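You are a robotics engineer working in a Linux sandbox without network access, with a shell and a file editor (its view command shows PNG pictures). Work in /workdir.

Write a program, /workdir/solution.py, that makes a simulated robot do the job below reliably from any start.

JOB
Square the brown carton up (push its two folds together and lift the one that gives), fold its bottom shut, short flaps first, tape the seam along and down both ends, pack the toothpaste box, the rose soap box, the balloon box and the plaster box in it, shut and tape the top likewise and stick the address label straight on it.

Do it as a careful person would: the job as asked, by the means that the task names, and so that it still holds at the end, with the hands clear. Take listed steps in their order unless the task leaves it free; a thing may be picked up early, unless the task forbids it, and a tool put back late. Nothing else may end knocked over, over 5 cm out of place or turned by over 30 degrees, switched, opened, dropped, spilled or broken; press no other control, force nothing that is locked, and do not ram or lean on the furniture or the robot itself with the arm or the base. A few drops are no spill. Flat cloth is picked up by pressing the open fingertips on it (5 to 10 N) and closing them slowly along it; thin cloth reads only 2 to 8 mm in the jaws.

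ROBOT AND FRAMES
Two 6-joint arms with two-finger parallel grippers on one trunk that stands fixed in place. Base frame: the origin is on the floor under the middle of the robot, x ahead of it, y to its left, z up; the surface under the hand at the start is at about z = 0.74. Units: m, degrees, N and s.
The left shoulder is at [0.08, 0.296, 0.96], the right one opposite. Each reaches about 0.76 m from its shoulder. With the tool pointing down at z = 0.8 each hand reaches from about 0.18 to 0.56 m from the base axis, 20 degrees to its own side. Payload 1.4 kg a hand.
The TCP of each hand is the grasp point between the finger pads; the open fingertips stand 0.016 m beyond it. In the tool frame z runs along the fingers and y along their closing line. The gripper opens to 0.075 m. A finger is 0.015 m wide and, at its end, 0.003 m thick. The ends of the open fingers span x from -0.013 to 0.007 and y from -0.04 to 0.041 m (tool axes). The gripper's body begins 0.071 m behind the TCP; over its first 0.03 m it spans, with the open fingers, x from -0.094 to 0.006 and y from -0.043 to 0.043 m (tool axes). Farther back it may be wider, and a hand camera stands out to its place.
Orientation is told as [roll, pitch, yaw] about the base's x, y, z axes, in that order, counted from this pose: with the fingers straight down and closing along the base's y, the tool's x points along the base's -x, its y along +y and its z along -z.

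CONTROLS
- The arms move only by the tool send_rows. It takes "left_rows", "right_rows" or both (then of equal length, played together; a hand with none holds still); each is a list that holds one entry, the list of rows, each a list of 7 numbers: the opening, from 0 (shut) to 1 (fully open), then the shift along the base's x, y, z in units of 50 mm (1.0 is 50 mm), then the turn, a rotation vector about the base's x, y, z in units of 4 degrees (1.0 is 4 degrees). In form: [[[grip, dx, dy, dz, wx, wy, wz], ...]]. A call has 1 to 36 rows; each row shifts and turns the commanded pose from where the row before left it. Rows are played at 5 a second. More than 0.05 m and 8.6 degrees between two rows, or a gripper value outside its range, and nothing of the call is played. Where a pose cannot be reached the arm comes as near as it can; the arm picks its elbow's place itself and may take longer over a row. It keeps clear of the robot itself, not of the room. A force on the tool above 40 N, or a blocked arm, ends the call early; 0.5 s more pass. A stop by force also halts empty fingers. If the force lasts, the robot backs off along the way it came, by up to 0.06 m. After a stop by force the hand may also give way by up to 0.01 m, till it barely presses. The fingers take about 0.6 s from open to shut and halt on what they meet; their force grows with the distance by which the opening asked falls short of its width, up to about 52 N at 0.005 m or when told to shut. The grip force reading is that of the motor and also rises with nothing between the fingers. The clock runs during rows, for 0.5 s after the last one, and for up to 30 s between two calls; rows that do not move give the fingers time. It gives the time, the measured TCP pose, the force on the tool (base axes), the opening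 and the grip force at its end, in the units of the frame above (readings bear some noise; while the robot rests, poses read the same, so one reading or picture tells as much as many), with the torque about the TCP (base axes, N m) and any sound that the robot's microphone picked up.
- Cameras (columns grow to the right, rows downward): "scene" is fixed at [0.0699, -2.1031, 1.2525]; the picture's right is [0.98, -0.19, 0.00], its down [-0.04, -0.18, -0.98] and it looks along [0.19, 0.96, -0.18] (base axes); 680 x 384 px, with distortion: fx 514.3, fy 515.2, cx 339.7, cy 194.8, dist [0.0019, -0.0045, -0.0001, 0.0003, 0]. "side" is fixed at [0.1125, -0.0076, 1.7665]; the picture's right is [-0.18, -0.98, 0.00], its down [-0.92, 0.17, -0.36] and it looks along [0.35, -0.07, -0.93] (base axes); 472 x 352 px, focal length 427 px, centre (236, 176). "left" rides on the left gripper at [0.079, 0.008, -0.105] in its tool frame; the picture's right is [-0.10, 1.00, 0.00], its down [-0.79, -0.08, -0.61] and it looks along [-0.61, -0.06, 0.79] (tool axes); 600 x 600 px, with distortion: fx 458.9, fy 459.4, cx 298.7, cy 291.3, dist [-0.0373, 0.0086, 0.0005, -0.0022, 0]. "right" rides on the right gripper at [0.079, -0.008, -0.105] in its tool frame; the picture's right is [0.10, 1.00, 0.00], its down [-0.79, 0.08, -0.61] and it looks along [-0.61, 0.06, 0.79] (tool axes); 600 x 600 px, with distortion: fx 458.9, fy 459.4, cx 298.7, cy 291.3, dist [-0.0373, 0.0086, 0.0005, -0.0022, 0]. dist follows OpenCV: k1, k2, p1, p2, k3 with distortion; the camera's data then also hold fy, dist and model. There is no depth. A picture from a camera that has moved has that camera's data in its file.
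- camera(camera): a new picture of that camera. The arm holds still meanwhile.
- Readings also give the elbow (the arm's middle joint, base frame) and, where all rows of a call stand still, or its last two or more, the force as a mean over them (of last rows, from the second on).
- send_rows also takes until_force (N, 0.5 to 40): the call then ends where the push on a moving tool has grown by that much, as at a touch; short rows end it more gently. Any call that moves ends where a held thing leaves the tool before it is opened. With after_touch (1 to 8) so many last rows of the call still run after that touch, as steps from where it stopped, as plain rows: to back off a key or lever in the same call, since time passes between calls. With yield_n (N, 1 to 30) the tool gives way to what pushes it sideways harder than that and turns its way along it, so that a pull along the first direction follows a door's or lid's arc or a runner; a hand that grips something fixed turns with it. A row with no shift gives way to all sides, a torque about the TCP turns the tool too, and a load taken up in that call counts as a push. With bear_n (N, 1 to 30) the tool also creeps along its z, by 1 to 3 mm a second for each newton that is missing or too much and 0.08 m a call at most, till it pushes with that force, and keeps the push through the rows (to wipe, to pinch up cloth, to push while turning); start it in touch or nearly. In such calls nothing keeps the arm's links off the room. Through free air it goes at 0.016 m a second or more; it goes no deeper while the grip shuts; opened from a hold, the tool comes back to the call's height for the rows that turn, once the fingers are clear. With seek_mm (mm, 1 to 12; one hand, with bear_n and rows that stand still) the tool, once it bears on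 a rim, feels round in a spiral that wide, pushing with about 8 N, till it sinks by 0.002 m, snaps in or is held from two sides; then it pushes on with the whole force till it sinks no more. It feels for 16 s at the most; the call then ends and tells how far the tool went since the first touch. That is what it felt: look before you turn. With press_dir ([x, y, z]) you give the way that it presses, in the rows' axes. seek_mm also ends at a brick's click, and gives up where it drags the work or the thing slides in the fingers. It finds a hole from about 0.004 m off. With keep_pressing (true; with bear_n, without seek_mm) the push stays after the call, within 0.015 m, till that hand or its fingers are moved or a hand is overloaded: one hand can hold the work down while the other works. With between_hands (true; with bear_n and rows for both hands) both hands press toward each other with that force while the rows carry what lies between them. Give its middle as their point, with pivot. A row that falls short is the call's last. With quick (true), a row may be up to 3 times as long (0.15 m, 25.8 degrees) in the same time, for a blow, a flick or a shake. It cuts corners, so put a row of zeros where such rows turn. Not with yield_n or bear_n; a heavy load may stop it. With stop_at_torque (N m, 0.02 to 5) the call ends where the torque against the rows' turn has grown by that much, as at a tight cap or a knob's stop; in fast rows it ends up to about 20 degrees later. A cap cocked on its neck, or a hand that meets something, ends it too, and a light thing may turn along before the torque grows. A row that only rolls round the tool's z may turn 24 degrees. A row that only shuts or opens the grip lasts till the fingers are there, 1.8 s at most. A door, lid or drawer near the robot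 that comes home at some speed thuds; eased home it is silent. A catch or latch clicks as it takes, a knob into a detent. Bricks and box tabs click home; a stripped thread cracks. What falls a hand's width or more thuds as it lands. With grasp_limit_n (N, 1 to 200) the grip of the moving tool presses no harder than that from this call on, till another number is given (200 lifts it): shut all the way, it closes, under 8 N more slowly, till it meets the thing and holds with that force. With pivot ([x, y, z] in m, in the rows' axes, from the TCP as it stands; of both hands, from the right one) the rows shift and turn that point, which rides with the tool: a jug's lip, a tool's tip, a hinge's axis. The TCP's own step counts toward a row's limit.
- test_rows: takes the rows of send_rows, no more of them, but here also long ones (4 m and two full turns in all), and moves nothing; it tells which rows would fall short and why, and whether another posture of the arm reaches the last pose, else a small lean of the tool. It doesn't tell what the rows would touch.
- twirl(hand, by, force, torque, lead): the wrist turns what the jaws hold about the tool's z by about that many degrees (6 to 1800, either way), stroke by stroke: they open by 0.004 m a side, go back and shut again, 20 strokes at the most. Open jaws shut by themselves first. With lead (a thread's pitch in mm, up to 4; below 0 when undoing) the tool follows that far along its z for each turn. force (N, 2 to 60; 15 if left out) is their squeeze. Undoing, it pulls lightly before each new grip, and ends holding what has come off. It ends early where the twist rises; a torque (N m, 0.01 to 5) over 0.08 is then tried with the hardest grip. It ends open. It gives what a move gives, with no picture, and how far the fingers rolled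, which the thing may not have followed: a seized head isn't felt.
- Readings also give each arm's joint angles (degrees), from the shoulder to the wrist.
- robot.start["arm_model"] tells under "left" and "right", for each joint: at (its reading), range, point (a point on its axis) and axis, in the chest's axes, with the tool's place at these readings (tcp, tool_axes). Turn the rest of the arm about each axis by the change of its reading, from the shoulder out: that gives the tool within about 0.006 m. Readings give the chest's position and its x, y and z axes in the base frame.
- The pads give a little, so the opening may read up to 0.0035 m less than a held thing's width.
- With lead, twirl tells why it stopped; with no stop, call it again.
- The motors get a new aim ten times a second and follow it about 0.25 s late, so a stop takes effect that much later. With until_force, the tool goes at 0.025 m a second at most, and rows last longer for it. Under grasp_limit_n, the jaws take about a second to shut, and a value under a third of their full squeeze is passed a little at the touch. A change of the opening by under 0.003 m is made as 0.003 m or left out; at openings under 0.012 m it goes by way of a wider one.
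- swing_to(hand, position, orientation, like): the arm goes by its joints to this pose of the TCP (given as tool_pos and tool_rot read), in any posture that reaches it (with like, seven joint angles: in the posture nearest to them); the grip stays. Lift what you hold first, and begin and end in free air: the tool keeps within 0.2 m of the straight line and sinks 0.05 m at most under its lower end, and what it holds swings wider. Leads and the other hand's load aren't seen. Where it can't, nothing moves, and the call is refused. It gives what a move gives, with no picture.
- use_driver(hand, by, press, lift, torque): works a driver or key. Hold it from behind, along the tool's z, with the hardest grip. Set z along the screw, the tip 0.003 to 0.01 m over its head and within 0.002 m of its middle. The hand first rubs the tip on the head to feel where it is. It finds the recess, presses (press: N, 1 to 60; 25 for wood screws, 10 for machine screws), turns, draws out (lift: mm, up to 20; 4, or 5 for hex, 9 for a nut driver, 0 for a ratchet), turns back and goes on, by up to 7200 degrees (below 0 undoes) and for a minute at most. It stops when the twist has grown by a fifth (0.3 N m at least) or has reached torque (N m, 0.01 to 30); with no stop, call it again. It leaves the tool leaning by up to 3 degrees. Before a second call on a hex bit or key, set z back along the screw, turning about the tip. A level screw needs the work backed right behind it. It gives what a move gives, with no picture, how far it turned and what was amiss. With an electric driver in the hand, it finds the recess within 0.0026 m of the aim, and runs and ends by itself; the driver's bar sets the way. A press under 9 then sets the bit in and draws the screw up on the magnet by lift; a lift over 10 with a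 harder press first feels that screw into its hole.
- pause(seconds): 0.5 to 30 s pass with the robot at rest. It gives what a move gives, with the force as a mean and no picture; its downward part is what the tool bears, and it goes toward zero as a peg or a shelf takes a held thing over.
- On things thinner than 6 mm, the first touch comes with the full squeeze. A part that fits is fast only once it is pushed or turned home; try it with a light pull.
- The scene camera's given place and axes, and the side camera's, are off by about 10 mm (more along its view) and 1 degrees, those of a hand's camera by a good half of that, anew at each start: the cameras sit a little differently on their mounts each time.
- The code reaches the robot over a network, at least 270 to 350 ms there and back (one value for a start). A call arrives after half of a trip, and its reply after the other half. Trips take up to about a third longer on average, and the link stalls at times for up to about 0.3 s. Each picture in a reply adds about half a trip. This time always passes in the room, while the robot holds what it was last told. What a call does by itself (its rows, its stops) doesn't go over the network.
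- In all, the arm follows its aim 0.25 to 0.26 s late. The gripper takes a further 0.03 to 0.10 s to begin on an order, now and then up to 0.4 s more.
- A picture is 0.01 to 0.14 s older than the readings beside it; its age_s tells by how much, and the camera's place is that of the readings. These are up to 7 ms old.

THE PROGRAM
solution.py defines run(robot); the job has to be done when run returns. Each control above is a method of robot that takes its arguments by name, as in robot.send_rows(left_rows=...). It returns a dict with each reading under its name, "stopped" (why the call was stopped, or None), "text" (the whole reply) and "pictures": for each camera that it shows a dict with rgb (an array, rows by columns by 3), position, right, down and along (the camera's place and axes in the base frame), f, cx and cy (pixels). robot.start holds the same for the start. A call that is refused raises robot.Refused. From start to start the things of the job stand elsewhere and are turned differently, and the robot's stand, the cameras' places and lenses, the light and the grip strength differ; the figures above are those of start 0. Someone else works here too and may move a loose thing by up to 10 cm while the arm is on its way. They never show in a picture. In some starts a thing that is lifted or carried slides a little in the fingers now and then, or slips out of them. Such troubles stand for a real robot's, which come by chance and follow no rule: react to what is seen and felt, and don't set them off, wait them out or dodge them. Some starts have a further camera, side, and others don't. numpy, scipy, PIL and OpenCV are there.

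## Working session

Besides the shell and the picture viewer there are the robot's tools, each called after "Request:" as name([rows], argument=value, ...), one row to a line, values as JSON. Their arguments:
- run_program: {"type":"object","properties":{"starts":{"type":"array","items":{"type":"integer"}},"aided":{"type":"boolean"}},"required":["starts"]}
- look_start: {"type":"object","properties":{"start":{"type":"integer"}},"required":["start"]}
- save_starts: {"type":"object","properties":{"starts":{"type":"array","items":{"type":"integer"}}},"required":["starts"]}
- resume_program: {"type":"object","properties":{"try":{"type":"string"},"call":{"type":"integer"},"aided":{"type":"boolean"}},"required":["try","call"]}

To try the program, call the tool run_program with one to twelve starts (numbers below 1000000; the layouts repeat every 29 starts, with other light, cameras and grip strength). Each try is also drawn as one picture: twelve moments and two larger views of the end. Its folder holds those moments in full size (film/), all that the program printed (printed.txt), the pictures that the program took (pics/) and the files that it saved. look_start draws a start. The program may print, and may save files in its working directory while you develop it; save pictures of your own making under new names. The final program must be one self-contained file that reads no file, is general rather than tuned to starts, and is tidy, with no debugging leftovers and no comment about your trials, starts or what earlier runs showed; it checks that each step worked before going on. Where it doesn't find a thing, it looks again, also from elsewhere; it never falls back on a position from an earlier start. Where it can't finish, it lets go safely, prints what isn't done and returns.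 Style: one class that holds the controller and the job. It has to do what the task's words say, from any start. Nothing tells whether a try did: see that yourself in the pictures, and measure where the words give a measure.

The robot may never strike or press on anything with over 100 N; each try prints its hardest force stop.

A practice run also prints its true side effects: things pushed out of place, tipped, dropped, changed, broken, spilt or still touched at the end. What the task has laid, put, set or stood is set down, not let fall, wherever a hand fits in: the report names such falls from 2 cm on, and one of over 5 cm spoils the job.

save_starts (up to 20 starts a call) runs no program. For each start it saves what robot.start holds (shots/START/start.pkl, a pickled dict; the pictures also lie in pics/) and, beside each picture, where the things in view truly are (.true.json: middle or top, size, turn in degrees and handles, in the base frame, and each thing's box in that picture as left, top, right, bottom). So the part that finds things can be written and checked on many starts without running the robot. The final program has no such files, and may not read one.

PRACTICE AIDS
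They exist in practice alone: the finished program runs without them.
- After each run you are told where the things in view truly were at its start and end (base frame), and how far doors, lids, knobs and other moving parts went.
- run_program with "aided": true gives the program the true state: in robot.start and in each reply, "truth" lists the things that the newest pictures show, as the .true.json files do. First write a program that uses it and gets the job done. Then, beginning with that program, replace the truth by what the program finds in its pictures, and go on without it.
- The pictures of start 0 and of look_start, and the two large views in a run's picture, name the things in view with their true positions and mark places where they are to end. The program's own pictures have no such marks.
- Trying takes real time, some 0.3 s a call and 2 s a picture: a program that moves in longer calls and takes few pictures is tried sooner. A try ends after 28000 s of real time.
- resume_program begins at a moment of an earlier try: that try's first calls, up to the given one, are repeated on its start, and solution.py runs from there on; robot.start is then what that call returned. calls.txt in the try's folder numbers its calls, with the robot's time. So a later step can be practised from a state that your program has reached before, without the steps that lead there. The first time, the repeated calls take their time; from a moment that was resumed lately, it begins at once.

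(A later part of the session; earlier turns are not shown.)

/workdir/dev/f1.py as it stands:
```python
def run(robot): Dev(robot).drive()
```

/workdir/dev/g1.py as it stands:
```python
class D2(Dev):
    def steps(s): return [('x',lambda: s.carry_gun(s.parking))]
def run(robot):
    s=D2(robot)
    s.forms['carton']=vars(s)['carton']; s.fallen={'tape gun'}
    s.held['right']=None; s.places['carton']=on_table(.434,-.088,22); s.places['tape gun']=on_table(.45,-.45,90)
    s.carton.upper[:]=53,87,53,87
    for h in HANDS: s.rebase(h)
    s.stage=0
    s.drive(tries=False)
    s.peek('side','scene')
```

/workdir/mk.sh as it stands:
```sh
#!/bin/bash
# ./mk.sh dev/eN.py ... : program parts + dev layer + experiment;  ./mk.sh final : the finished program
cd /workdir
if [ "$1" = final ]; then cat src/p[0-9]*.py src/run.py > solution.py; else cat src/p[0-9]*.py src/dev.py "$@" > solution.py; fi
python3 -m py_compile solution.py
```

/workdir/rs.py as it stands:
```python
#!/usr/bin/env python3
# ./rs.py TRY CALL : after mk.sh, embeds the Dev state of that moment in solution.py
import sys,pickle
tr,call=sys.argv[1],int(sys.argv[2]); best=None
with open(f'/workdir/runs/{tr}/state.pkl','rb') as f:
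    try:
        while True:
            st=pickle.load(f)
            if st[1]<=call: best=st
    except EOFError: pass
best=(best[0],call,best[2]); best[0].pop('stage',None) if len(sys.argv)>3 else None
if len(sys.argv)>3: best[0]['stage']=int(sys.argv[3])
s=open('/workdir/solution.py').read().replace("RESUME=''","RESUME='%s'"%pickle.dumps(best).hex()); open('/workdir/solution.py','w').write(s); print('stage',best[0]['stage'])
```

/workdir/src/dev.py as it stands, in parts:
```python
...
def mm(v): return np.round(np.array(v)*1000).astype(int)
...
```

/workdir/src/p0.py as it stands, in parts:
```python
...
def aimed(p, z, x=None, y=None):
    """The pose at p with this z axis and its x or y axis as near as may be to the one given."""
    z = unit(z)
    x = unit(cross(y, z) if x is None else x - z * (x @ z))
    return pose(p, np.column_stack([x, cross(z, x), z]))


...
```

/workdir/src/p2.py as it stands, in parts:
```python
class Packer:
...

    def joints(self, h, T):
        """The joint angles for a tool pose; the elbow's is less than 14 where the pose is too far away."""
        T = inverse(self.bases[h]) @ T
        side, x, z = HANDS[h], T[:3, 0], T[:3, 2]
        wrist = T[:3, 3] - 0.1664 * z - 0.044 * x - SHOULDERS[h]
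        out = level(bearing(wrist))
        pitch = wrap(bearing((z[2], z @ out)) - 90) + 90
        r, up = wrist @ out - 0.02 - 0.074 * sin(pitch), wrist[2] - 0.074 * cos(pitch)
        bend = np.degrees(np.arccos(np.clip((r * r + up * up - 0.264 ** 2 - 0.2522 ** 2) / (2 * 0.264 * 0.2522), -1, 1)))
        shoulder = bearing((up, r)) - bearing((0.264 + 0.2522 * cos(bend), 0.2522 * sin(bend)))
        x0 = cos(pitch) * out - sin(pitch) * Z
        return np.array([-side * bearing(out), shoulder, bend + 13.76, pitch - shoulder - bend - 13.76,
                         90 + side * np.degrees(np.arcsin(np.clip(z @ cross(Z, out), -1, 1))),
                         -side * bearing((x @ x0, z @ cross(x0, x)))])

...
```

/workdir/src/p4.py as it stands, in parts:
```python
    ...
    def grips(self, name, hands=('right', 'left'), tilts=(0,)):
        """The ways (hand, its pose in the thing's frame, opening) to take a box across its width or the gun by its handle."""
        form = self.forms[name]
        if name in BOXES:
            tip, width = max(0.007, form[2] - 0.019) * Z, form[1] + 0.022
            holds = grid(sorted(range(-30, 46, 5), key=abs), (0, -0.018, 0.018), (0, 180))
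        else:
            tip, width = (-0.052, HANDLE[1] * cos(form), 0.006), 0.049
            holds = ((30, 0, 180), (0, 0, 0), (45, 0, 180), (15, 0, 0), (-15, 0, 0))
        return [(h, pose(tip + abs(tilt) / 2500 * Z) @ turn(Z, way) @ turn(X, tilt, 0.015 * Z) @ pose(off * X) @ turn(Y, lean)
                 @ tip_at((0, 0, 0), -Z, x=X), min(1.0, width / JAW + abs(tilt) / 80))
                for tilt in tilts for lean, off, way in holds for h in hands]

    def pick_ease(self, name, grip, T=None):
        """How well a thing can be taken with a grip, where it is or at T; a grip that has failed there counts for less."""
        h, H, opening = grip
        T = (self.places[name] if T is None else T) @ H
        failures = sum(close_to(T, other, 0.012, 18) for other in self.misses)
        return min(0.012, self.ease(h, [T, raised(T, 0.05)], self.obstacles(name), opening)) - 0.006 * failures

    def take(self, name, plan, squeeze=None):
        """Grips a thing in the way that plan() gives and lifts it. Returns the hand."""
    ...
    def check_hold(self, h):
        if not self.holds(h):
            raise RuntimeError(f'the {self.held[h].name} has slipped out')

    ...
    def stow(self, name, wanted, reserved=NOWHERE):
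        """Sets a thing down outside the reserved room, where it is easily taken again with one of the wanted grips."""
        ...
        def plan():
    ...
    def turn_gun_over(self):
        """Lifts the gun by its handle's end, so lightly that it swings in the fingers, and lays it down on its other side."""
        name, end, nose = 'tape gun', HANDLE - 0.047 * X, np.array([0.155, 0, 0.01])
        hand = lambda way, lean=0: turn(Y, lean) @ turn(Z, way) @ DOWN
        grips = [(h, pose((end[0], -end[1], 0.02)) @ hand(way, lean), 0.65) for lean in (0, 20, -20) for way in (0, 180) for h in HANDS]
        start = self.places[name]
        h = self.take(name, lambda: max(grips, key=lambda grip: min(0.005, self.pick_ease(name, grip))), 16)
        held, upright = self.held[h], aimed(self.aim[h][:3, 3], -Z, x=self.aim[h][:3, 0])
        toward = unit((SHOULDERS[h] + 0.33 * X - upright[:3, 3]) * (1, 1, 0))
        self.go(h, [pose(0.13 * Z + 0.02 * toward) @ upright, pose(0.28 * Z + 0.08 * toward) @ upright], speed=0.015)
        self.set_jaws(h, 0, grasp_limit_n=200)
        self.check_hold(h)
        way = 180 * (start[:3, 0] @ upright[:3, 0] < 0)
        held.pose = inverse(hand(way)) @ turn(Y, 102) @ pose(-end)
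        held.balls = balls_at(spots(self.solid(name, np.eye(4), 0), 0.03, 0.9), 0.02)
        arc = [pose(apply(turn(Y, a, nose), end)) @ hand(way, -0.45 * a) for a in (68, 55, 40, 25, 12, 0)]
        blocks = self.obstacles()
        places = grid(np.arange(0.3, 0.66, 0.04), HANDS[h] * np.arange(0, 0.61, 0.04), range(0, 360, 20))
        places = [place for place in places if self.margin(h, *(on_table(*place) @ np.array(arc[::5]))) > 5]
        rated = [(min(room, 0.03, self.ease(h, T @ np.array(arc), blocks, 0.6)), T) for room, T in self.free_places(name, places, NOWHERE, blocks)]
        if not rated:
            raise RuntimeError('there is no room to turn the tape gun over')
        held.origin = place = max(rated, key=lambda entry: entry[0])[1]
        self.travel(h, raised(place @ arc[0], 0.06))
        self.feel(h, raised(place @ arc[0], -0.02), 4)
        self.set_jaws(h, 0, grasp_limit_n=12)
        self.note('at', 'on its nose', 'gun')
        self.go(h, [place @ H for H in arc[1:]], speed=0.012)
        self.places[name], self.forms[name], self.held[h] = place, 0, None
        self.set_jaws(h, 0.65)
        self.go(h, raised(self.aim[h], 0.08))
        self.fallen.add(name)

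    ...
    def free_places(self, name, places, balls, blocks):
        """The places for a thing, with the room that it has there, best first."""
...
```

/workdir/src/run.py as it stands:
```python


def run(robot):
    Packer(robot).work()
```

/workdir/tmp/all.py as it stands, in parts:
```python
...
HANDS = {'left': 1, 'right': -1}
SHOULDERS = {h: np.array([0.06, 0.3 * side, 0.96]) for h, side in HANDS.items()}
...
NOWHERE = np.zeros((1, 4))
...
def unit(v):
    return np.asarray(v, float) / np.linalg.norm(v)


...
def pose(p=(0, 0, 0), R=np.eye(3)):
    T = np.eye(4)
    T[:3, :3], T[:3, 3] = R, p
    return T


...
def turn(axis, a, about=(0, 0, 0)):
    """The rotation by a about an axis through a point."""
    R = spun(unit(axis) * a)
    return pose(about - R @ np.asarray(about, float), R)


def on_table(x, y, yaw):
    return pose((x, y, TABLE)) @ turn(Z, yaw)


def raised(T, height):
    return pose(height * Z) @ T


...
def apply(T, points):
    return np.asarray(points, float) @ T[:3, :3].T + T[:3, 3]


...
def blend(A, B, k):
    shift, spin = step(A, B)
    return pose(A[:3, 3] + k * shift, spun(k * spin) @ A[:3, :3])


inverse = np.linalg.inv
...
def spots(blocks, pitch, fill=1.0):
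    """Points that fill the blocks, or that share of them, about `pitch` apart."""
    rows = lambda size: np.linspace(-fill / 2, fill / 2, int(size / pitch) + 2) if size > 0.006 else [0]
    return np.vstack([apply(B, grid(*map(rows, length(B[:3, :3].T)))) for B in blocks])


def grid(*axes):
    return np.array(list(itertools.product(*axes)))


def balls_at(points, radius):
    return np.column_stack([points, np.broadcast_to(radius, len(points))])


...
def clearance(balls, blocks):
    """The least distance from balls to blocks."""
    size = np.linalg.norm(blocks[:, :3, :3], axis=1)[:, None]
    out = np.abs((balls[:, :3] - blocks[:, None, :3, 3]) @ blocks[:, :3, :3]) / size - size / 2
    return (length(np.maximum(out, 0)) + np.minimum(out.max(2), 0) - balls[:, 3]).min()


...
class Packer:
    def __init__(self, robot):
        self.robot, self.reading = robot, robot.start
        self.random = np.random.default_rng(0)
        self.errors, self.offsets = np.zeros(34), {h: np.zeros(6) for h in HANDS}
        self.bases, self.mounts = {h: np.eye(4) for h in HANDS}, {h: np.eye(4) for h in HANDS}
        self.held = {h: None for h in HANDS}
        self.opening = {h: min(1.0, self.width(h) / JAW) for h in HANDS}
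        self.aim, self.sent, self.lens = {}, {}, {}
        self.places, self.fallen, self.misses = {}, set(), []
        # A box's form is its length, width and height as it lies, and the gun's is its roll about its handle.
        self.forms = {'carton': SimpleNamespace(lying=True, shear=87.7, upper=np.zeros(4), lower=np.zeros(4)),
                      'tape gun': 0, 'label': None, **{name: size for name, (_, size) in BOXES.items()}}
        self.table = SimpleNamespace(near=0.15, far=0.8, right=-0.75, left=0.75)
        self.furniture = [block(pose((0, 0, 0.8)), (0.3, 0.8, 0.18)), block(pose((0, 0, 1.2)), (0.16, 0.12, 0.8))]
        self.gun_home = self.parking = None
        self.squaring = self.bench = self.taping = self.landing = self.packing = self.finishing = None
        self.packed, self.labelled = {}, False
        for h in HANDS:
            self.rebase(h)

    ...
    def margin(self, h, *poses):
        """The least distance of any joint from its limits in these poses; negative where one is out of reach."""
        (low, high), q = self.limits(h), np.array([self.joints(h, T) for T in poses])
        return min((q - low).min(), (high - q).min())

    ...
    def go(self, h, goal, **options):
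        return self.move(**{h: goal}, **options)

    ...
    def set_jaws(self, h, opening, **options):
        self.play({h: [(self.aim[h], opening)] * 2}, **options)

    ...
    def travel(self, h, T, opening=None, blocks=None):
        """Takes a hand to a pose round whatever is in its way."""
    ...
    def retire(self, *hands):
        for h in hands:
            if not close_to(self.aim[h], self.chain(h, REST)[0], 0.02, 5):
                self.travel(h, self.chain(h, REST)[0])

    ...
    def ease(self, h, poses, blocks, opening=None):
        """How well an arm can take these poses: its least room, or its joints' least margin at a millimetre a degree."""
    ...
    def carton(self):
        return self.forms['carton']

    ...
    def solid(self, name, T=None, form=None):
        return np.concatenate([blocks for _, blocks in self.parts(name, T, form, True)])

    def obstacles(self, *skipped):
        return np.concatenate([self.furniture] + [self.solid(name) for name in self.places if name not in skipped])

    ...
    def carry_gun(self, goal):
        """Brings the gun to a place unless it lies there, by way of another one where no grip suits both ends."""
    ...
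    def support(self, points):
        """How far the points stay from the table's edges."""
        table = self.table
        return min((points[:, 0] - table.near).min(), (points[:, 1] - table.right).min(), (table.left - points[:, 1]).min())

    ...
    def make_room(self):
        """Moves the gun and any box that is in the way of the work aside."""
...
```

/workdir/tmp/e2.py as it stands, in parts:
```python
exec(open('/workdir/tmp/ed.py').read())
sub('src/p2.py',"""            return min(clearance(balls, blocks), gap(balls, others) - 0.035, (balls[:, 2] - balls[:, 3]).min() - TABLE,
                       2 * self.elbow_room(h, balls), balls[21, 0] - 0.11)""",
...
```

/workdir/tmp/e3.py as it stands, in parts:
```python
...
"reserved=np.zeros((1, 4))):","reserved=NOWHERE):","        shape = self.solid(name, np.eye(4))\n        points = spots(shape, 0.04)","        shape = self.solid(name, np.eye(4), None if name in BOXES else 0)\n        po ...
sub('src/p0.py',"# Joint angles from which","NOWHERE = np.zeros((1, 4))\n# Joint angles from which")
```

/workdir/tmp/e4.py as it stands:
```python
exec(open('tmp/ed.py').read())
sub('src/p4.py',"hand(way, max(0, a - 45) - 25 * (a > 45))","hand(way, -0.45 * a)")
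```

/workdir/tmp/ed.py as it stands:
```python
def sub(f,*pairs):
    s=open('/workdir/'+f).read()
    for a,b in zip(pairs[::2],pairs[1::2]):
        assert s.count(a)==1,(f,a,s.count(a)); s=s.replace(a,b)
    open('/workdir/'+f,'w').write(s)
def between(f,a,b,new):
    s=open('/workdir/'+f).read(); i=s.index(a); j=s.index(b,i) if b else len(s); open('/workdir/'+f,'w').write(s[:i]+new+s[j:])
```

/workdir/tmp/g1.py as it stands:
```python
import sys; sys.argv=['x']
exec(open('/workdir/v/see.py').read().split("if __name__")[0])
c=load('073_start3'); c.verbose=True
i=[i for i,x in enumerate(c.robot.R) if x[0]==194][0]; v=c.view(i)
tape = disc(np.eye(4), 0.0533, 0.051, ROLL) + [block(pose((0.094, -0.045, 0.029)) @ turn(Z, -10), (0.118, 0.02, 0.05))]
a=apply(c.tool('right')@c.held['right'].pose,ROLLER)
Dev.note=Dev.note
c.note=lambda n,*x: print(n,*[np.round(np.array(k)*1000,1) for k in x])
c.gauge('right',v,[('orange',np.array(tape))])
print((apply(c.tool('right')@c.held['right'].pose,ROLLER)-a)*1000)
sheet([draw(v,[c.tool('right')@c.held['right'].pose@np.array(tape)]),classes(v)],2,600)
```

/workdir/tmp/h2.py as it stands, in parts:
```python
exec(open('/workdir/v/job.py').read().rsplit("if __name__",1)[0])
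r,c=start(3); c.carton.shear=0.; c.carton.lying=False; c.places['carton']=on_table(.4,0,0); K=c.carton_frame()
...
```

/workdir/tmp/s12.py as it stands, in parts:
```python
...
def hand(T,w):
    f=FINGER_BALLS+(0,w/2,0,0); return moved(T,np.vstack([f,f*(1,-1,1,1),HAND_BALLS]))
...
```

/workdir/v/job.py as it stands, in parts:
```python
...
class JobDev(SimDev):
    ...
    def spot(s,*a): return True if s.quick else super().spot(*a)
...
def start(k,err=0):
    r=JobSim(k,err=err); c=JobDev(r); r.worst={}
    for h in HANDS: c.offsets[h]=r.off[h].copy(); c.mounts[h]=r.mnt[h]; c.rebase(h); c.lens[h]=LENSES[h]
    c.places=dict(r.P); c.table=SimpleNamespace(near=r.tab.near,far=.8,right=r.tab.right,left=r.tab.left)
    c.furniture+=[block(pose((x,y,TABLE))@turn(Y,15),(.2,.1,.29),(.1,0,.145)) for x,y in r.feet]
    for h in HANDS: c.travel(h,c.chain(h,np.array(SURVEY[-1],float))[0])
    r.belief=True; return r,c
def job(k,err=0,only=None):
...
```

View /workdir/tmp/m.png

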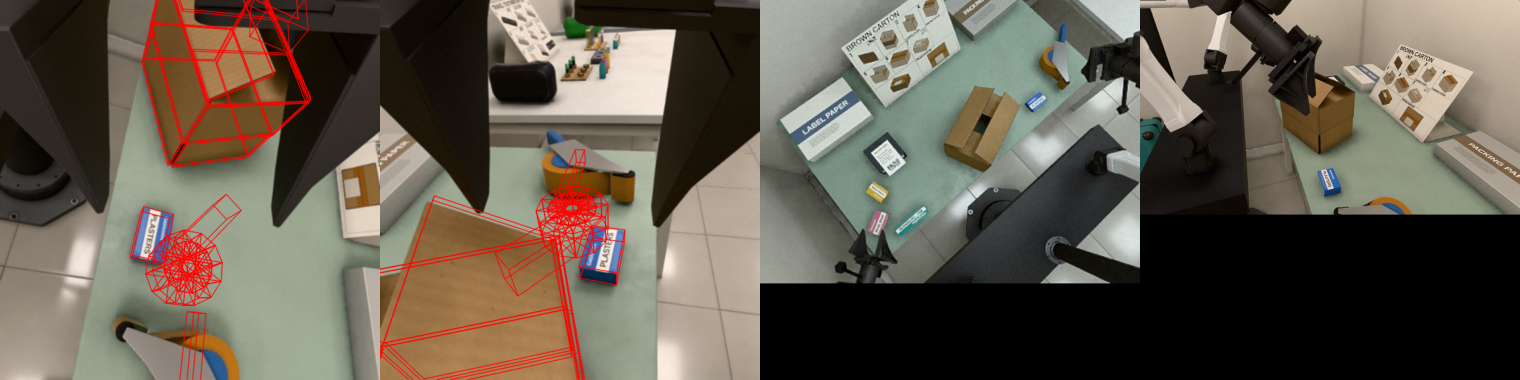

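```bash
cd /workdir && cat > tmp/e5.py <<'E'
exec(open('tmp/ed.py').read())
sub('src/p2.py' if 'def joints' in open('src/p2.py').read() else 'src/p0.py',
"""        bend = np.degrees(np.arccos(np.clip((r * r + up * up - 0.264 ** 2 - 0.2522 ** 2) / (2 * 0.264 * 0.2522), -1, 1)))
""","""        stretch = (r * r + up * up - 0.264 ** 2 - 0.2522 ** 2) / (2 * 0.264 * 0.2522)
        bend = np.degrees(np.arccos(np.clip(stretch, -1, 1)))
""",
"shoulder, bend + 13.76, pitch - shoulder - bend - 13.76,","shoulder, bend + 13.76 - 50 * max(0, stretch - 1), pitch - shoulder - bend - 13.76,")
sub('src/p4.py',"""        start = self.places[name]
        h = self.take(name, lambda: max(grips, key=lambda grip: min(0.005, self.pick_ease(name, grip))), 16)
        held, upright = self.held[h], aimed(self.aim[h][:3, 3], -Z, x=self.aim[h][:3, 0])
""","""        plan = lambda: max(grips, key=lambda grip: min(0.005, self.pick_ease(name, grip)))
        if self.pick_ease(name, plan()) < 0:
            self.stow(name, grips[:4])
        h = self.take(name, plan, 16)
        held, upright = self.held[h], aimed(self.aim[h][:3, 3], -Z, x=self.aim[h][:3, 0])
""","way = 180 * (start[:3, 0] @ upright[:3, 0] < 0)","way = 180 * (held.origin[:3, 0] @ upright[:3, 0] < 0)")
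E
python3 tmp/e5.py; ./mk.sh dev/g1.py; cat v/sim.py | head -70; cat v/job.py
```

```text
# offline stand-in robot: perfect tracking, flat-colour renderer; after the survey it draws the program's own belief
exec(open('/workdir/v/nb.py').read()); exec(open('/workdir/src/dev.py').read())
LAY2=pickle.load(open('/workdir/tmp/lay2.pkl','rb'))
RGB={'green':(150,172,152),'brown':(190,148,98),'teal':(40,150,150),'pink':(215,120,155),'yellow':(200,170,50),'blue':(70,120,200),'orange':(200,120,35),'white':(225,220,212),'black':(22,28,38),'dark':(45,45,45)}
FACES=[np.roll([[-.5,-.5,s],[.5,-.5,s],[.5,.5,s],[-.5,.5,s]],k,1) for k in range(3) for s in (-.5,.5)]
LENSES={h:lens_of(h) for h in HANDS}
NOM=Packer(FakeRobot)
class Sim:
    plain=True; Refused=RuntimeError
    def __init__(s,k,seed=0,err=1):
        st=pickle.load(open(f'/workdir/shots/{k}/start.pkl','rb')); rng=np.random.default_rng(seed+100*k); P,tab,feet=LAY2[k]
        s.P=dict(P); s.n=0; s.truth={}; s.fresh=[]; s.c=None; s.belief=False; s.rows=0; s.pics=0
        s.tab=SimpleNamespace(near=min(np.median(feet[[1,2,3,9,10,11,12],0])-.49,.37),left=tab.left,right=tab.left-1.18); s.feet=feet
        s.q={h:np.delete(st[h+'_joint angles'],2).astype(float) for h in HANDS}; s.cmd={h:Packer.nominal(h,s.q[h])[0] for h in HANDS}; s.w={h:1. for h in HANDS}
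        s.off={h:err*rng.normal(0,[.7,.7,.7,2,2,2]) for h in HANDS}; s.mnt={h:pose(err*rng.normal(0,[.004,.004,.008]),spun(err*rng.normal(0,.45,3))) for h in HANDS}
        s.start=s.reply(); s.start['clock']=0
        s.back=[block(pose((min(x,s.tab.near+.49),y,TABLE))@turn(Y,25 if 3<=i<=7 else 0),(.15,.095,.28 if 3<=i<=7 else .05),(.075,0,.14 if 3<=i<=7 else .025)) for i,(x,y) in enumerate(feet)]
    def reply(s):
        r=dict(stopped=None,text='heard: rip',clock=s.rows/5)
        for h in HANDS:
            T=Packer.nominal(h,s.q[h])[0]; r.update({h+'_tool_pos':T[:3,3],h+'_tool_rot':Rotation.from_matrix(T[:3,:3]*(-1,1,-1)).as_euler('xyz',degrees=True),h+'_force':[0,0,0],h+'_gripper_width':JAW*s.w[h],h+'_joint angles':np.insert(s.q[h],2,0),h+'_finger_force':0})
        return r
    def true(s,h):
        q=s.q[h]+s.off[h]; return q+LINK_SAG*sum(s.c.weights(h,q))
    def send_rows(s,**kw):
        s.n+=1; n=len(next(v for k,v in kw.items() if k.endswith('_rows'))[0]); s.rows+=n; worst=1
        for i in range(n):
            for h in HANDS:
                if h+'_rows' in kw:
                    r=np.array(kw[h+'_rows'][0][i]); s.w[h]=r[0]; s.cmd[h]=pose(s.cmd[h][:3,3]+.05*r[1:4],spun(4*r[4:])@s.cmd[h][:3,:3]); s.q[h]=NOM.joints(h,s.cmd[h])
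                    s.q[h]+=np.degrees(s.c.weights(h,s.q[h])[1]/MOTOR_STIFFNESS)
            s.watch()
        return s.reply()
    def watch(s): pass
    def pause(s,seconds): return s.reply()
    def camera(s,camera):
        h=camera; s.n+=1; s.pics+=1
        if h not in HANDS: return {}
        L=LENSES[h]; K=Packer.nominal(h,s.true(h))[0]@L.mount@s.mnt[h]; Ki=inverse(K); c=s.c; t=s.tab
        im=np.full((600,600,3),(140,135,130),np.uint8)
        def poly(P,col):
            Q=[]
            for a,b in zip(P,np.roll(P,-1,0)):
                if a[2]>.02: Q.append(a)
                if (a[2]>.02)!=(b[2]>.02): Q.append(a+(b-a)*(.02-a[2])/(b[2]-a[2]))
            if len(Q)>2: Q=np.array(Q); cv2.fillPoly(im,[np.round((Q[:,:2]/Q[:,2:]*L.f+L.centre)*8).astype(np.int32)],col,cv2.LINE_8,3)
        poly(apply(Ki,[[t.near,t.right,TABLE],[t.near+.7,t.right,TABLE],[t.near+.7,t.left,TABLE],[t.near,t.left,TABLE]]),RGB['green'])
        P=c.places if s.belief else s.P; parts=[p for n in P for p in c.parts(n,P[n])]+[('white',s.back)]+s.extra(); F=[]
        for col,blocks in parts:
            for B in Ki@np.array(blocks):
                eye=inverse(B)[:3,3]
                F+=[(length(apply(B,f).mean(0))-.05*(col=='white'),apply(B,f),RGB[col]) for f in FACES if f.mean(0)@eye>.25]
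        for d,Pf,col in sorted(F,key=lambda f:-f[0]): poly(Pf,col)
        o=c.other(h)
        for b in moved(Ki,c.body(o,s.true(o))):
            if b[2]>.06: cv2.circle(im,tuple(int(v) for v in b[:2]/b[2]*L.f+L.centre),int(b[3]/b[2]*459),RGB['dark'],-1)
        im[L.dark]=RGB['dark']; G=Packer.nominal(h,s.q[h])[0]@L.mount; s.last=im
        return dict(pictures={h:dict(rgb=im,position=G[:3,3],right=G[:3,0],down=G[:3,1],along=G[:3,2],f=L.f[0],fy=L.f[1],cx=L.centre[0],cy=L.centre[1],dist=np.zeros(5))})
    def extra(s): return []
class SimDev(Dev):
    def __init__(s,robot): robot.c=s; s.held={h:None for h in HANDS}; super().__init__(robot)
    def save(s): pass
    def true_place(s,name): return s.robot.P.get(name)
if __name__=='__main__':
    for k in map(int,sys.argv[1:]):
        r=Sim(k); c=SimDev(r); t=time.process_time(); c.survey()
        print(k,'cpu %.0f'%(time.process_time()-t),r.n,mm(list(vars(c.table).values())),[c.offsets[h]-r.off[h] for h in HANDS],*[n[:4]+c.err(n) for n in c.places])
# whole job offline on the program's own beliefs: prints reach and clearance troubles per step
exec(open('/workdir/v/sim.py').read().split("if __name__")[0])
class JobSim(Sim):
    plain=True
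    def watch(s):
        c=s.c
        if not s.belief: return
        B={h:c.bulk(h,s.true(h)) for h in HANDS}; A={h:c.body(h,s.true(h),s.w[h]) for h in HANDS}
        def rec(k,v):
            if v<s.worst.get(k,(1,))[0]: s.worst[k]=(v,s.where())
        rec('arms',gap(A['left'],A['right'])-.008); rec('loads',gap(B['left'],B['right']))
        for h in HANDS:
            rec(h[0]+'-self',c.elbow_room(h,A[h]))
            rec(h[0]+'-furn',clearance(B[h],np.array(c.furniture)))
            rec(h[0]+'-table',(A[h][4:,2]-A[h][4:,3]).min()-TABLE)
            for n in c.places:
                if n=='carton' or n==c.busy: continue
                rec(h[0]+'-'+n[:5],clearance(B[h],c.solid(n)))
            if 'carton' in c.places and c.carton.shear<80 and c.what[:4] not in ('squa','stan','turn','fold'): rec(h[0]+'-carton',clearance(A[h][6:],c.solid('carton'))+.002)
    def where(s):
        f=sys._getframe(); o=[]
        while f:
            if f.f_code.co_name not in ('where','watch','rec','send_rows','play','move','go','<module>','job','<lambda>','<dictcomp>','<listcomp>','pushing','bring','<genexpr>'): o.append(f'{f.f_code.co_name}:{f.f_lineno}')
            f=f.f_back
        return '<'.join(o[:2])
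    def extra(s):
        c=s.c; o=[]
        for h,held in c.held.items():
            if held: T=Packer.chain(c,h,s.true(h))[0]@held.pose; o+=[('white',[block(T,LABEL)])] if held.name=='label' else c.parts(held.name,T)
        return o
DRIFT=0
class JobDev(SimDev):
    busy=None; what=''; quick=True
    def grip(s,h,width,force): s.play({h:[(s.aim[h],width/JAW)]}); return True
    def holds(s,h): return s.held[h] is not None
    def feel(s,h,T,force):
        T=raised(T,max(0,TABLE+.001-apply(T,TIP*Z)[2])); s.go(h,T,speed=.01); return 0
    def take(s,name,*a): s.busy=name; return super().take(name,*a)
    def put(s,h,*a):
        s.busy=s.held[h].name; super().put(h,*a); s.busy=None
    def pushing(s,h,K,T,force=(0,0,0),at=TIP*Z): return K@T
    def play(s,paths,**kw):
        r=s.robot
        for h,P in paths.items():
            for T,_ in P:
                d,a=map(length,step(s.chain(h,s.reachable(h,T))[0],T)); v=-max(d,a/1000)
                if r.belief and v<min(-.003,r.worst.get(h[0]+'-reach',(1,))[0]): r.worst[h[0]+'-reach']=(v,r.where())
        return Packer.play(s,paths,**kw)
    def spot(s,*a): return True if s.quick else super().spot(*a)
    def still_there(s,*a): return True if s.quick else super().still_there(*a)
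    def confirm(s,*a): return None if s.quick else super().confirm(*a)
    def gauge(s,*a): return None if s.quick else super().gauge(*a)
    def note(s,name,*a):
        if name=='cross': s.crossed+=[int(a[1]*1000)]
    crossed=[]
    def sight_gun(s,p,**a): s.look('left',apply(s.carton_frame(),p+TOP*Z),**a)
    def tape_shows(s,h,d): return s.carton.upper.min()>88
    def fold_flaps(s):
        super().fold_flaps(); s.places['carton']=pose((.006,-.01,0))@s.places['carton']@turn(Z,8+DRIFT)
def start(k,err=0):
    r=JobSim(k,err=err); c=JobDev(r); r.worst={}
    for h in HANDS: c.offsets[h]=r.off[h].copy(); c.mounts[h]=r.mnt[h]; c.rebase(h); c.lens[h]=LENSES[h]
    c.places=dict(r.P); c.table=SimpleNamespace(near=r.tab.near,far=.8,right=r.tab.right,left=r.tab.left)
    c.furniture+=[block(pose((x,y,TABLE))@turn(Y,15),(.2,.1,.29),(.1,0,.145)) for x,y in r.feet]
    for h in HANDS: c.travel(h,c.chain(h,np.array(SURVEY[-1],float))[0])
    r.belief=True; return r,c
def job(k,err=0,only=None):
    r,c=start(k,err); c.crossed=[]; t0=time.process_time(); out=[]
    for what,act in c.steps()[1:]:
        r.worst={}; c.what=what; t=time.process_time(); c.busy='label' if 'label' in what else None
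        try: act()
        except RuntimeError as e:
            if 'not in the' not in str(e): out.append(f'  {what}: FAIL {e} '+'<'.join(f'{f.name}:{f.lineno}' for f in traceback.extract_tb(e.__traceback__)[:0:-1][:4])); break
            if 'pack' in what: c.packed[what[9:]]=c.places.pop(what[9:],None); c.fallen.clear()
            out.append(f'  {what}: {e}') if 'label' in what else None
        bad=[f'{a} {v*1000:.0f} {w}' for a,(v,w) in r.worst.items() if v<0]
        if bad: out.append(f'  {what[:14]}: '+'; '.join(bad))
    print(k,c.crossed,'near %.2f cpu %.0f calls %d pics %d t %.0f'%(c.table.near,time.process_time()-t0,r.n,r.pics,r.rows/5),*out,sep='\n' if out else '',flush=True); return r,c
if __name__=='__main__':
    for k in map(int,sys.argv[1:]): job(k)
```

```bash
cd /workdir && cat > tmp/t2.py <<'E'
exec(open('/workdir/v/job.py').read().split("if __name__")[0].replace("def spot(s,*a)","def spot(s,*a)"))
k=int(sys.argv[1]); r,c=start(k); c.make_room(); c.carton.lying=False; c.carton.shear=0; c.places['carton']=c.taping
P0=dict(c.places); rng=np.random.default_rng(k)
for i in range(7):
    c.places=dict(P0); c.held={h:None for h in HANDS}; c.retire(*HANDS)
    while True:
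        x,y,a=(.485,-.589,127) if i==0 and k==26 else rng.uniform((.35,-.58,0),(.62,-.3,360))
        T=on_table(x,y,a)
        if clearance(balls_at(spots(c.solid('tape gun',T,180),.03),0),c.obstacles('tape gun'))>0 and c.support(T[None,:3,3])>.02: break
    c.places['tape gun']=T; c.forms['tape gun']=180; r.worst={}; n=r.n; t=time.process_time(); c.what='x'; o='ok'
    try: c.carry_gun(c.parking)
    except RuntimeError as e: o=f'FAIL {e} '+'<'.join(f'{f.name}:{f.lineno}' for f in traceback.extract_tb(e.__traceback__)[:0:-1][:4])
    print(k,mm([x,y]),int(a),o,r.n-n,'cpu %.0f'%(time.process_time()-t),'; '.join(f'{a} {v*1000:.0f} {w}' for a,(v,w) in r.worst.items() if v<0)[:150],flush=True)
E
(timeout 550 python3 tmp/t2.py 26 > tmp/o1 2>&1 &  timeout 550 python3 tmp/t2.py 3 > tmp/o2 2>&1; wait); cat tmp/o1 tmp/o2 | cut -c1-230
```

```text
Traceback (most recent call last):
  File "/workdir/tmp/t2.py", line 1, in <module>
    exec(open('/workdir/v/job.py').read().split("if __name__")[0].replace("def spot(s,*a)","def spot(s,*a)"))
    ~~~~^^^^^^^^^^^^^^^^^^^^^^^^^^^^^^^^^^^^^^^^^^^^^^^^^^^^^^^^^^^^^^^^^^^^^^^^^^^^^^^^^^^^^^^^^^^^^^^^^^^^^
  File "<string>", line 2
    exec(open('/workdir/v/sim.py').read().split("
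                                                ^
SyntaxError: unterminated string literal (detected at line 2)
Traceback (most recent call last):
  File "/workdir/tmp/t2.py", line 1, in <module>
    exec(open('/workdir/v/job.py').read().split("if __name__")[0].replace("def spot(s,*a)","def spot(s,*a)"))
    ~~~~^^^^^^^^^^^^^^^^^^^^^^^^^^^^^^^^^^^^^^^^^^^^^^^^^^^^^^^^^^^^^^^^^^^^^^^^^^^^^^^^^^^^^^^^^^^^^^^^^^^^^
  File "<string>", line 2
    exec(open('/workdir/v/sim.py').read().split("
                                                ^
SyntaxError: unterminated string literal (detected at line 2)
```

```bash
cd /workdir && sed -i '1s/.*/exec(open("\/workdir\/v\/job.py").read().rsplit("if __name__",1)[0])/' tmp/t2.py
(timeout 550 python3 tmp/t2.py 26 > tmp/o1 2>&1 &  timeout 550 python3 tmp/t2.py 3 > tmp/o2 2>&1; wait); cat tmp/o1 tmp/o2 | cut -c1-230
```

```text
26 [ 485 -589] 127 ok 45 cpu 11 r-reach -20 turn_gun_over:1049<carry_gun:1028
26 [ 483 -514] 24 ok 33 cpu 5 r-reach -18 turn_gun_over:1049<carry_gun:1028
26 [ 542 -352] 197 ok 46 cpu 19 r-reach -17 turn_gun_over:1049<carry_gun:1028
26 [ 521 -533] 199 ok 44 cpu 10 r-reach -18 turn_gun_over:1049<carry_gun:1028
26 [ 610 -434] 72 ok 44 cpu 12 r-reach -20 turn_gun_over:1049<carry_gun:1028
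26 [ 598 -376] 335 ok 44 cpu 12 r-reach -19 turn_gun_over:1049<carry_gun:1028
26 [ 607 -535] 252 ok 44 cpu 12 r-reach -18 turn_gun_over:1049<carry_gun:1028
3 [ 381 -470] 186 ok 33 cpu 6 r-reach -25 turn_gun_over:1049<carry_gun:1028
3 [ 466 -416] 265 ok 45 cpu 14 r-reach -16 turn_gun_over:1049<carry_gun:1028
3 [ 608 -500] 233 ok 44 cpu 12 r-reach -15 turn_gun_over:1049<carry_gun:1028
3 [ 538 -498] 0 ok 31 cpu 4 r-reach -19 turn_gun_over:1049<carry_gun:1028
3 [ 613 -496] 113 ok 45 cpu 12 r-reach -21 turn_gun_over:1049<carry_gun:1028
3 [ 591 -416] 169 FAIL there is no way to set the tape gun aside plan:1015<take:952<take:38<stow:1018 2 cpu 6 
3 [ 601 -522] 226 ok 44 cpu 12 r-reach -15 turn_gun_over:1049<carry_gun:1028
```

```bash
cd /workdir && cat > tmp/e6.py <<'E'
exec(open('tmp/ed.py').read())
s=open('src/p4.py').read()
a=s.index("        held, upright = self.held[h], aimed("); b=s.index("        blocks = self.obstacles()\n        places = grid(np.arange(0.3, 0.66, 0.04)")
s=s[:a]+'''        held, upright = self.held[h], aimed(self.aim[h][:3, 3], -Z, x=self.aim[h][:3, 0])
        inward = unit((SHOULDERS[h] - upright[:3, 3]) * (1, 1, 0))
        top = max((pose(0.29 * Z + back * inward) @ upright @ turn(Y, lean) for back, lean in grid((0, 0.05, 0.1), (0, 15, -15, 30, -30))),
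                  key=lambda T: min(2, self.margin(h, T)))
        self.go(h, [raised(self.aim[h], 0.07), top], speed=0.015)
        self.set_jaws(h, 0, grasp_limit_n=200)
        self.check_hold(h)
        held.pose = inverse(top) @ pose(top[:3, 3], held.origin[:3, :3]) @ turn(Z, 180) @ turn(Y, 102) @ pose(-end)
        held.balls = balls_at(spots(self.solid(name, np.eye(4), 0), 0.03, 0.9), 0.02)
        first, last = turn(Y, 68) @ inverse(held.pose), hand(180 * (held.origin[:3, 0] @ upright[:3, 0] < 0), 0)
        arc = [pose(apply(turn(Y, 68 * (1 - k), nose), end), blend(first, last, k)[:3, :3]) for k in np.linspace(0, 1, 6)]
'''+s[b:]
s=s.replace("hand = lambda way, lean=0:","hand = lambda way, lean:").replace("(15, 0, 0), (-15, 0, 0))","(15, 0, 0), (-15, 0, 0), (27, 0, 0))")
open('src/p4.py','w').write(s)
E
python3 tmp/e6.py; ./mk.sh dev/g1.py; (timeout 550 python3 tmp/t2.py 26 > tmp/o1 2>&1 &  timeout 550 python3 tmp/t2.py 3 > tmp/o2 2>&1; wait); cat tmp/o1 tmp/o2 | cut -c1-130;  ./mk.sh dev/g1.py; ./rs.py 080_start26 204 5
```

```text
26 [ 485 -589] 127 ok 45 cpu 11 r-reach -9 turn_gun_over:1051<carry_gun:1028
26 [ 483 -514] 24 FAIL there is no room to turn the tape gun over turn_gun_over:1063<carry_gun:1028 10 cpu 1 r-reach -8 turn_gun_o
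26 [ 542 -352] 197 ok 46 cpu 21 r-reach -17 turn_gun_over:1051<carry_gun:1028
26 [ 521 -533] 199 ok 45 cpu 12 r-reach -15 turn_gun_over:1051<carry_gun:1028
26 [ 610 -434] 72 ok 45 cpu 12 r-reach -20 turn_gun_over:1051<carry_gun:1028
26 [ 598 -376] 335 FAIL there is no room to turn the tape gun over turn_gun_over:1063<carry_gun:1028 21 cpu 9 
26 [ 607 -535] 252 ok 44 cpu 12 r-reach -8 turn_gun_over:1051<carry_gun:1028
3 [ 381 -470] 186 ok 32 cpu 7 
3 [ 466 -416] 265 ok 46 cpu 15 r-reach -17 turn_gun_over:1051<carry_gun:1028
3 [ 608 -500] 233 ok 44 cpu 12 r-reach -9 turn_gun_over:1051<carry_gun:1028
3 [ 538 -498] 0 FAIL there is no room to turn the tape gun over turn_gun_over:1063<carry_gun:1028 10 cpu 1 
3 [ 613 -496] 113 ok 43 cpu 12 r-reach -14 turn_gun_over:1051<carry_gun:1028
3 [ 591 -416] 169 ok 45 cpu 13 r-reach -16 turn_gun_over:1051<carry_gun:1028
3 [ 601 -522] 226 ok 45 cpu 12 r-reach -9 turn_gun_over:1051<carry_gun:1028
stage 5
```

Request:
resume_program(try="080_start26", call=204, aided=true)

```text
start 26: the program ran to its end; ended at 710 s after 62 calls; force stops 0; side effects: none; picture: runs/086_start26/film.png
truly, at the start (base frame, m): brown carton middle [0.52, -0.018, 0.742], turned -97.0 degrees; toothpaste box middle [0.38, 0.24, 0.756], turned -87.0 degrees; brown carton inside top [0.476, -0.012, 0.828], turned -97.0 degrees; rose soap box middle [0.459, 0.203, 0.755], turned 80.0 degrees; balloon box middle [0.52, 0.356, 0.758], turned 16.0 degrees; plaster box middle [0.385, -0.37, 0.753], turned -93.0 degrees; address label middle [0.585, 0.24, 0.815], turned -90.0 degrees; brown carton back bottom flap middle [0.406, -0.175, 0.752], turned to 0.0 degrees (shut 90.0, open 0.0); brown carton front bottom flap middle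 [0.427, -0.006, 0.742], turned to 0.0 degrees (shut 90.0, open 0.0); brown carton left bottom flap middle [0.435, 0.028, 0.749], turned to 0.0 degrees (shut 90.0, open 0.0); brown carton right bottom flap middle [0.406, -0.21, 0.745], turned to -0.0 degrees (shut 90.0, open 0.0); brown carton back wall middle [0.499, -0.186, 0.752], turned to 178.0 degrees (shut 90.0, open 0.0); brown carton left wall middle [0.524, 0.017, 0.749], turned to 2.0 degrees (shut 90.0, open 0.0); brown carton right wall middle [0.495, -0.221, 0.745], turned to 2.0 degrees (shut 90.0, open 0.0); brown carton back top flap middle [0.592, -0.198, 0.752], turned to 0.0 degrees (shut 90.0, open 0.0); brown carton front top flap middle [0.613, -0.029, 0.742], turned to 0.0 degrees (shut 90.0, open 0.0)
truly, at the end (base frame, m): brown carton middle [0.354, -0.12, 0.876], turned -68.0 degrees; toothpaste box middle [0.352, 0.323, 0.756], turned 90.0 degrees; brown carton inside top [0.434, -0.088, 0.921], turned -68.0 degrees; rose soap box middle [0.428, 0.422, 0.755], turned -61.0 degrees; balloon box middle [0.52, 0.356, 0.758], turned 16.0 degrees; plaster box middle [0.385, -0.37, 0.753], turned -93.0 degrees; address label middle [0.585, 0.24, 0.815], turned -90.0 degrees; blue tape gun middle [0.361, -0.578, 0.769], turned 40.0 degrees; brown carton left wall middle [0.388, 0.028, 0.876], turned to 92.1 degrees (shut 90.0, open 0.0); label feeder middle [0.611, 0.24, 0.777], turned -90.0 degrees
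truly, parts that move: brown carton back bottom flap turns from 90 (shut) to 0 (open) degrees: 0 at the start, 0 to 52.6 on the way, 52.6 at the end; brown carton front bottom flap turns from 90 (shut) to 0 (open) degrees: 0 at the start, 0 to 53 on the way, 53 at the end; brown carton left bottom flap turns from 90 (shut) to 0 (open) degrees: 0 at the start, 0 to 88.9 on the way, 88.9 at the end; brown carton right bottom flap turns from 90 (shut) to 0 (open) degrees: -0 at the start, -0 to 88.9 on the way, 88.9 at the end; brown carton back wall turns from 90 (shut) to 0 (open) degrees: 178 at the start, 87.9 to 178 on the way, 87.9 at the end; brown carton left wall turns from 90 (shut) to 0 (open) degrees: 2 at the start, 2 to 92.1 on the way, 92.1 at the end; brown carton right wall turns from 90 (shut) to 0 (open) degrees: 2 at the start, 2 to 92.1 on the way, 92.1 at the end; brown carton back top flap turns from 90 (shut) to 0 (open) degrees: 0 at the start, -0.6 to 0 on the way, -0.6 at the end
done
```

```bash
cd /workdir && grep -v "^    \|^  File" runs/086_start26/log.txt | cut -c1-160; grep camera runs/086_start26/calls.txt | tail -14 | cut -d' ' -f1 | tr '\n' ' '
```

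```text
== 0 x #204 t554
   #211 confirm tape gun 0.95 25.529421487603308 [-2  1] -2.2
   #217 confirm tape gun 0.78 0.0 [-6  2] 0.8
   #228 confirm tape gun 0.61 28.880982986767485 [ 9 -2] -7.4
   #232 confirm tape gun 0.95 22.687499999999996 [-2  2] 1.2
   !! #236 reach right -32 [ 379 -639 1110] [-31  53  -6 117 120 -83]
   !! #237 reach right -32 [ 379 -639 1110] [-31  53  -6 117 120 -83]
   #241 on its nose l tip[ 336  429 1052] F[-1  0  0] w75 r tip[ 428 -594 1001] F[ 1  0 -4] w22 tape:[ 433 -647  883]y-100t62
   #251 confirm tape gun 0.96 29.411833720656634 [ 0 -1] 0.9
   [ 300  800 -690  510] cart labe ball plas toot rose tape
done
206 208 211 217 228 230 232 242 247 249 251 264 265 266 
```

```bash
cd /workdir && cat > tmp/e7.py <<'E'
exec(open('tmp/ed.py').read())
sub('src/p4.py',"pose(0.29 * Z + back * inward)","pose(0.23 * Z + back * inward)","np.array(arc[::5]))) > 5]","np.array(arc[::5]))) > -5]","raised(self.aim[h], 0.07), top]","raised(self.aim[h], 0.06), top]")
E
python3 tmp/e7.py; ./mk.sh dev/f1.py; (timeout 550 python3 tmp/t2.py 26 > tmp/o1 2>&1 &  timeout 550 python3 tmp/t2.py 3 > tmp/o2 2>&1; wait); cat tmp/o1 tmp/o2 | cut -c1-100;  ./mk.sh dev/f1.py
```

```text
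26 [ 485 -589] 127 ok 45 cpu 11 
26 [ 483 -514] 24 ok 47 cpu 27 r-plast -32 turn_gun_over:1069<carry_gun:1028
26 [ 542 -352] 197 ok 46 cpu 19 r-plast -13 travel:622<turn_gun_over:1065; r-reach -5 turn_gun_over:
26 [ 521 -533] 199 ok 45 cpu 12 r-reach -4 turn_gun_over:1051<carry_gun:1028
26 [ 610 -434] 72 ok 59 cpu 33 r-plast -32 turn_gun_over:1069<carry_gun:1028; r-reach -10 turn_gun_o
26 [ 598 -376] 335 ok 58 cpu 32 r-plast -32 turn_gun_over:1069<carry_gun:1028
26 [ 607 -535] 252 ok 44 cpu 11 
3 [ 381 -470] 186 ok 33 cpu 7 
3 [ 466 -416] 265 ok 45 cpu 15 r-reach -5 turn_gun_over:1051<carry_gun:1028
3 [ 608 -500] 233 ok 43 cpu 12 
3 [ 538 -498] 0 ok 31 cpu 5 
3 [ 613 -496] 113 ok 43 cpu 12 
3 [ 591 -416] 169 ok 43 cpu 13 
3 [ 601 -522] 226 ok 43 cpu 13 
```

```bash
cd /workdir && cat > tmp/e8.py <<'E'
s=open('src/p4.py').read()
a=s.index("        first, last = turn(Y, 68)"); b=s.index("        self.travel(h, raised(place @ arc[0], 0.06))")
s=s[:a]+'''        blocks, way, rated = self.obstacles(), 180 * (held.origin[:3, 0] @ upright[:3, 0] < 0), []
        for steep, lean in grid((68, 52), (0, -25)):
            ends = turn(Y, steep) @ inverse(held.pose), hand(way, lean)
            arc = np.array([pose(apply(turn(Y, steep * (1 - k), nose), end), blend(*ends, k)[:3, :3]) for k in np.linspace(0, 1, 6)])
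            places = [place for place in grid(np.arange(0.3, 0.66, 0.04), HANDS[h] * np.arange(0, 0.61, 0.04), range(0, 360, 20))
                      if self.margin(h, *(on_table(*place) @ arc[::5])) > 0]
            rated += [(min(room, 0.02, 0.01 + self.ease(h, T @ arc, blocks, 0.6)), T, arc)
                      for room, T in self.free_places(name, places, NOWHERE, blocks) if room > 0.005]
        if not rated:
            raise RuntimeError('there is no room to turn the tape gun over')
        _, place, arc = max(rated, key=lambda entry: entry[0])
        held.origin = place
'''+s[b:]
s=s.replace("self.go(h, [place @ H for H in arc[1:]], speed=0.012)","self.go(h, list(place @ arc[1:]), speed=0.012)").replace("raised(place @ arc[0], 0.06))","raised(place @ arc[0], 0.04))")
open('src/p4.py','w').write(s)
E
python3 tmp/e8.py; ./mk.sh dev/f1.py; (timeout 550 python3 tmp/t2.py 26 > tmp/o1 2>&1 &  timeout 550 python3 tmp/t2.py 3 > tmp/o2 2>&1; wait); cat tmp/o1 tmp/o2 | cut -c1-100;  ./mk.sh dev/f1.py
```

```text
26 [ 485 -589] 127 ok 45 cpu 12 
26 [ 483 -514] 24 ok 34 cpu 5 
26 [ 542 -352] 197 ok 45 cpu 21 r-plast -17 travel:622<turn_gun_over:1068; r-reach -5 turn_gun_over:
26 [ 521 -533] 199 ok 45 cpu 13 r-reach -4 turn_gun_over:1051<carry_gun:1028
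26 [ 610 -434] 72 ok 45 cpu 13 r-reach -10 turn_gun_over:1051<carry_gun:1028
26 [ 598 -376] 335 ok 44 cpu 13 
26 [ 607 -535] 252 ok 44 cpu 13 
3 [ 381 -470] 186 ok 32 cpu 10 r-furn -50 turn_gun_over:1072<carry_gun:1028
3 [ 466 -416] 265 ok 44 cpu 16 r-reach -5 turn_gun_over:1051<carry_gun:1028
3 [ 608 -500] 233 ok 43 cpu 14 
3 [ 538 -498] 0 ok 31 cpu 6 
3 [ 613 -496] 113 ok 44 cpu 14 
3 [ 591 -416] 169 ok 43 cpu 14 
3 [ 601 -522] 226 ok 45 cpu 13 
```

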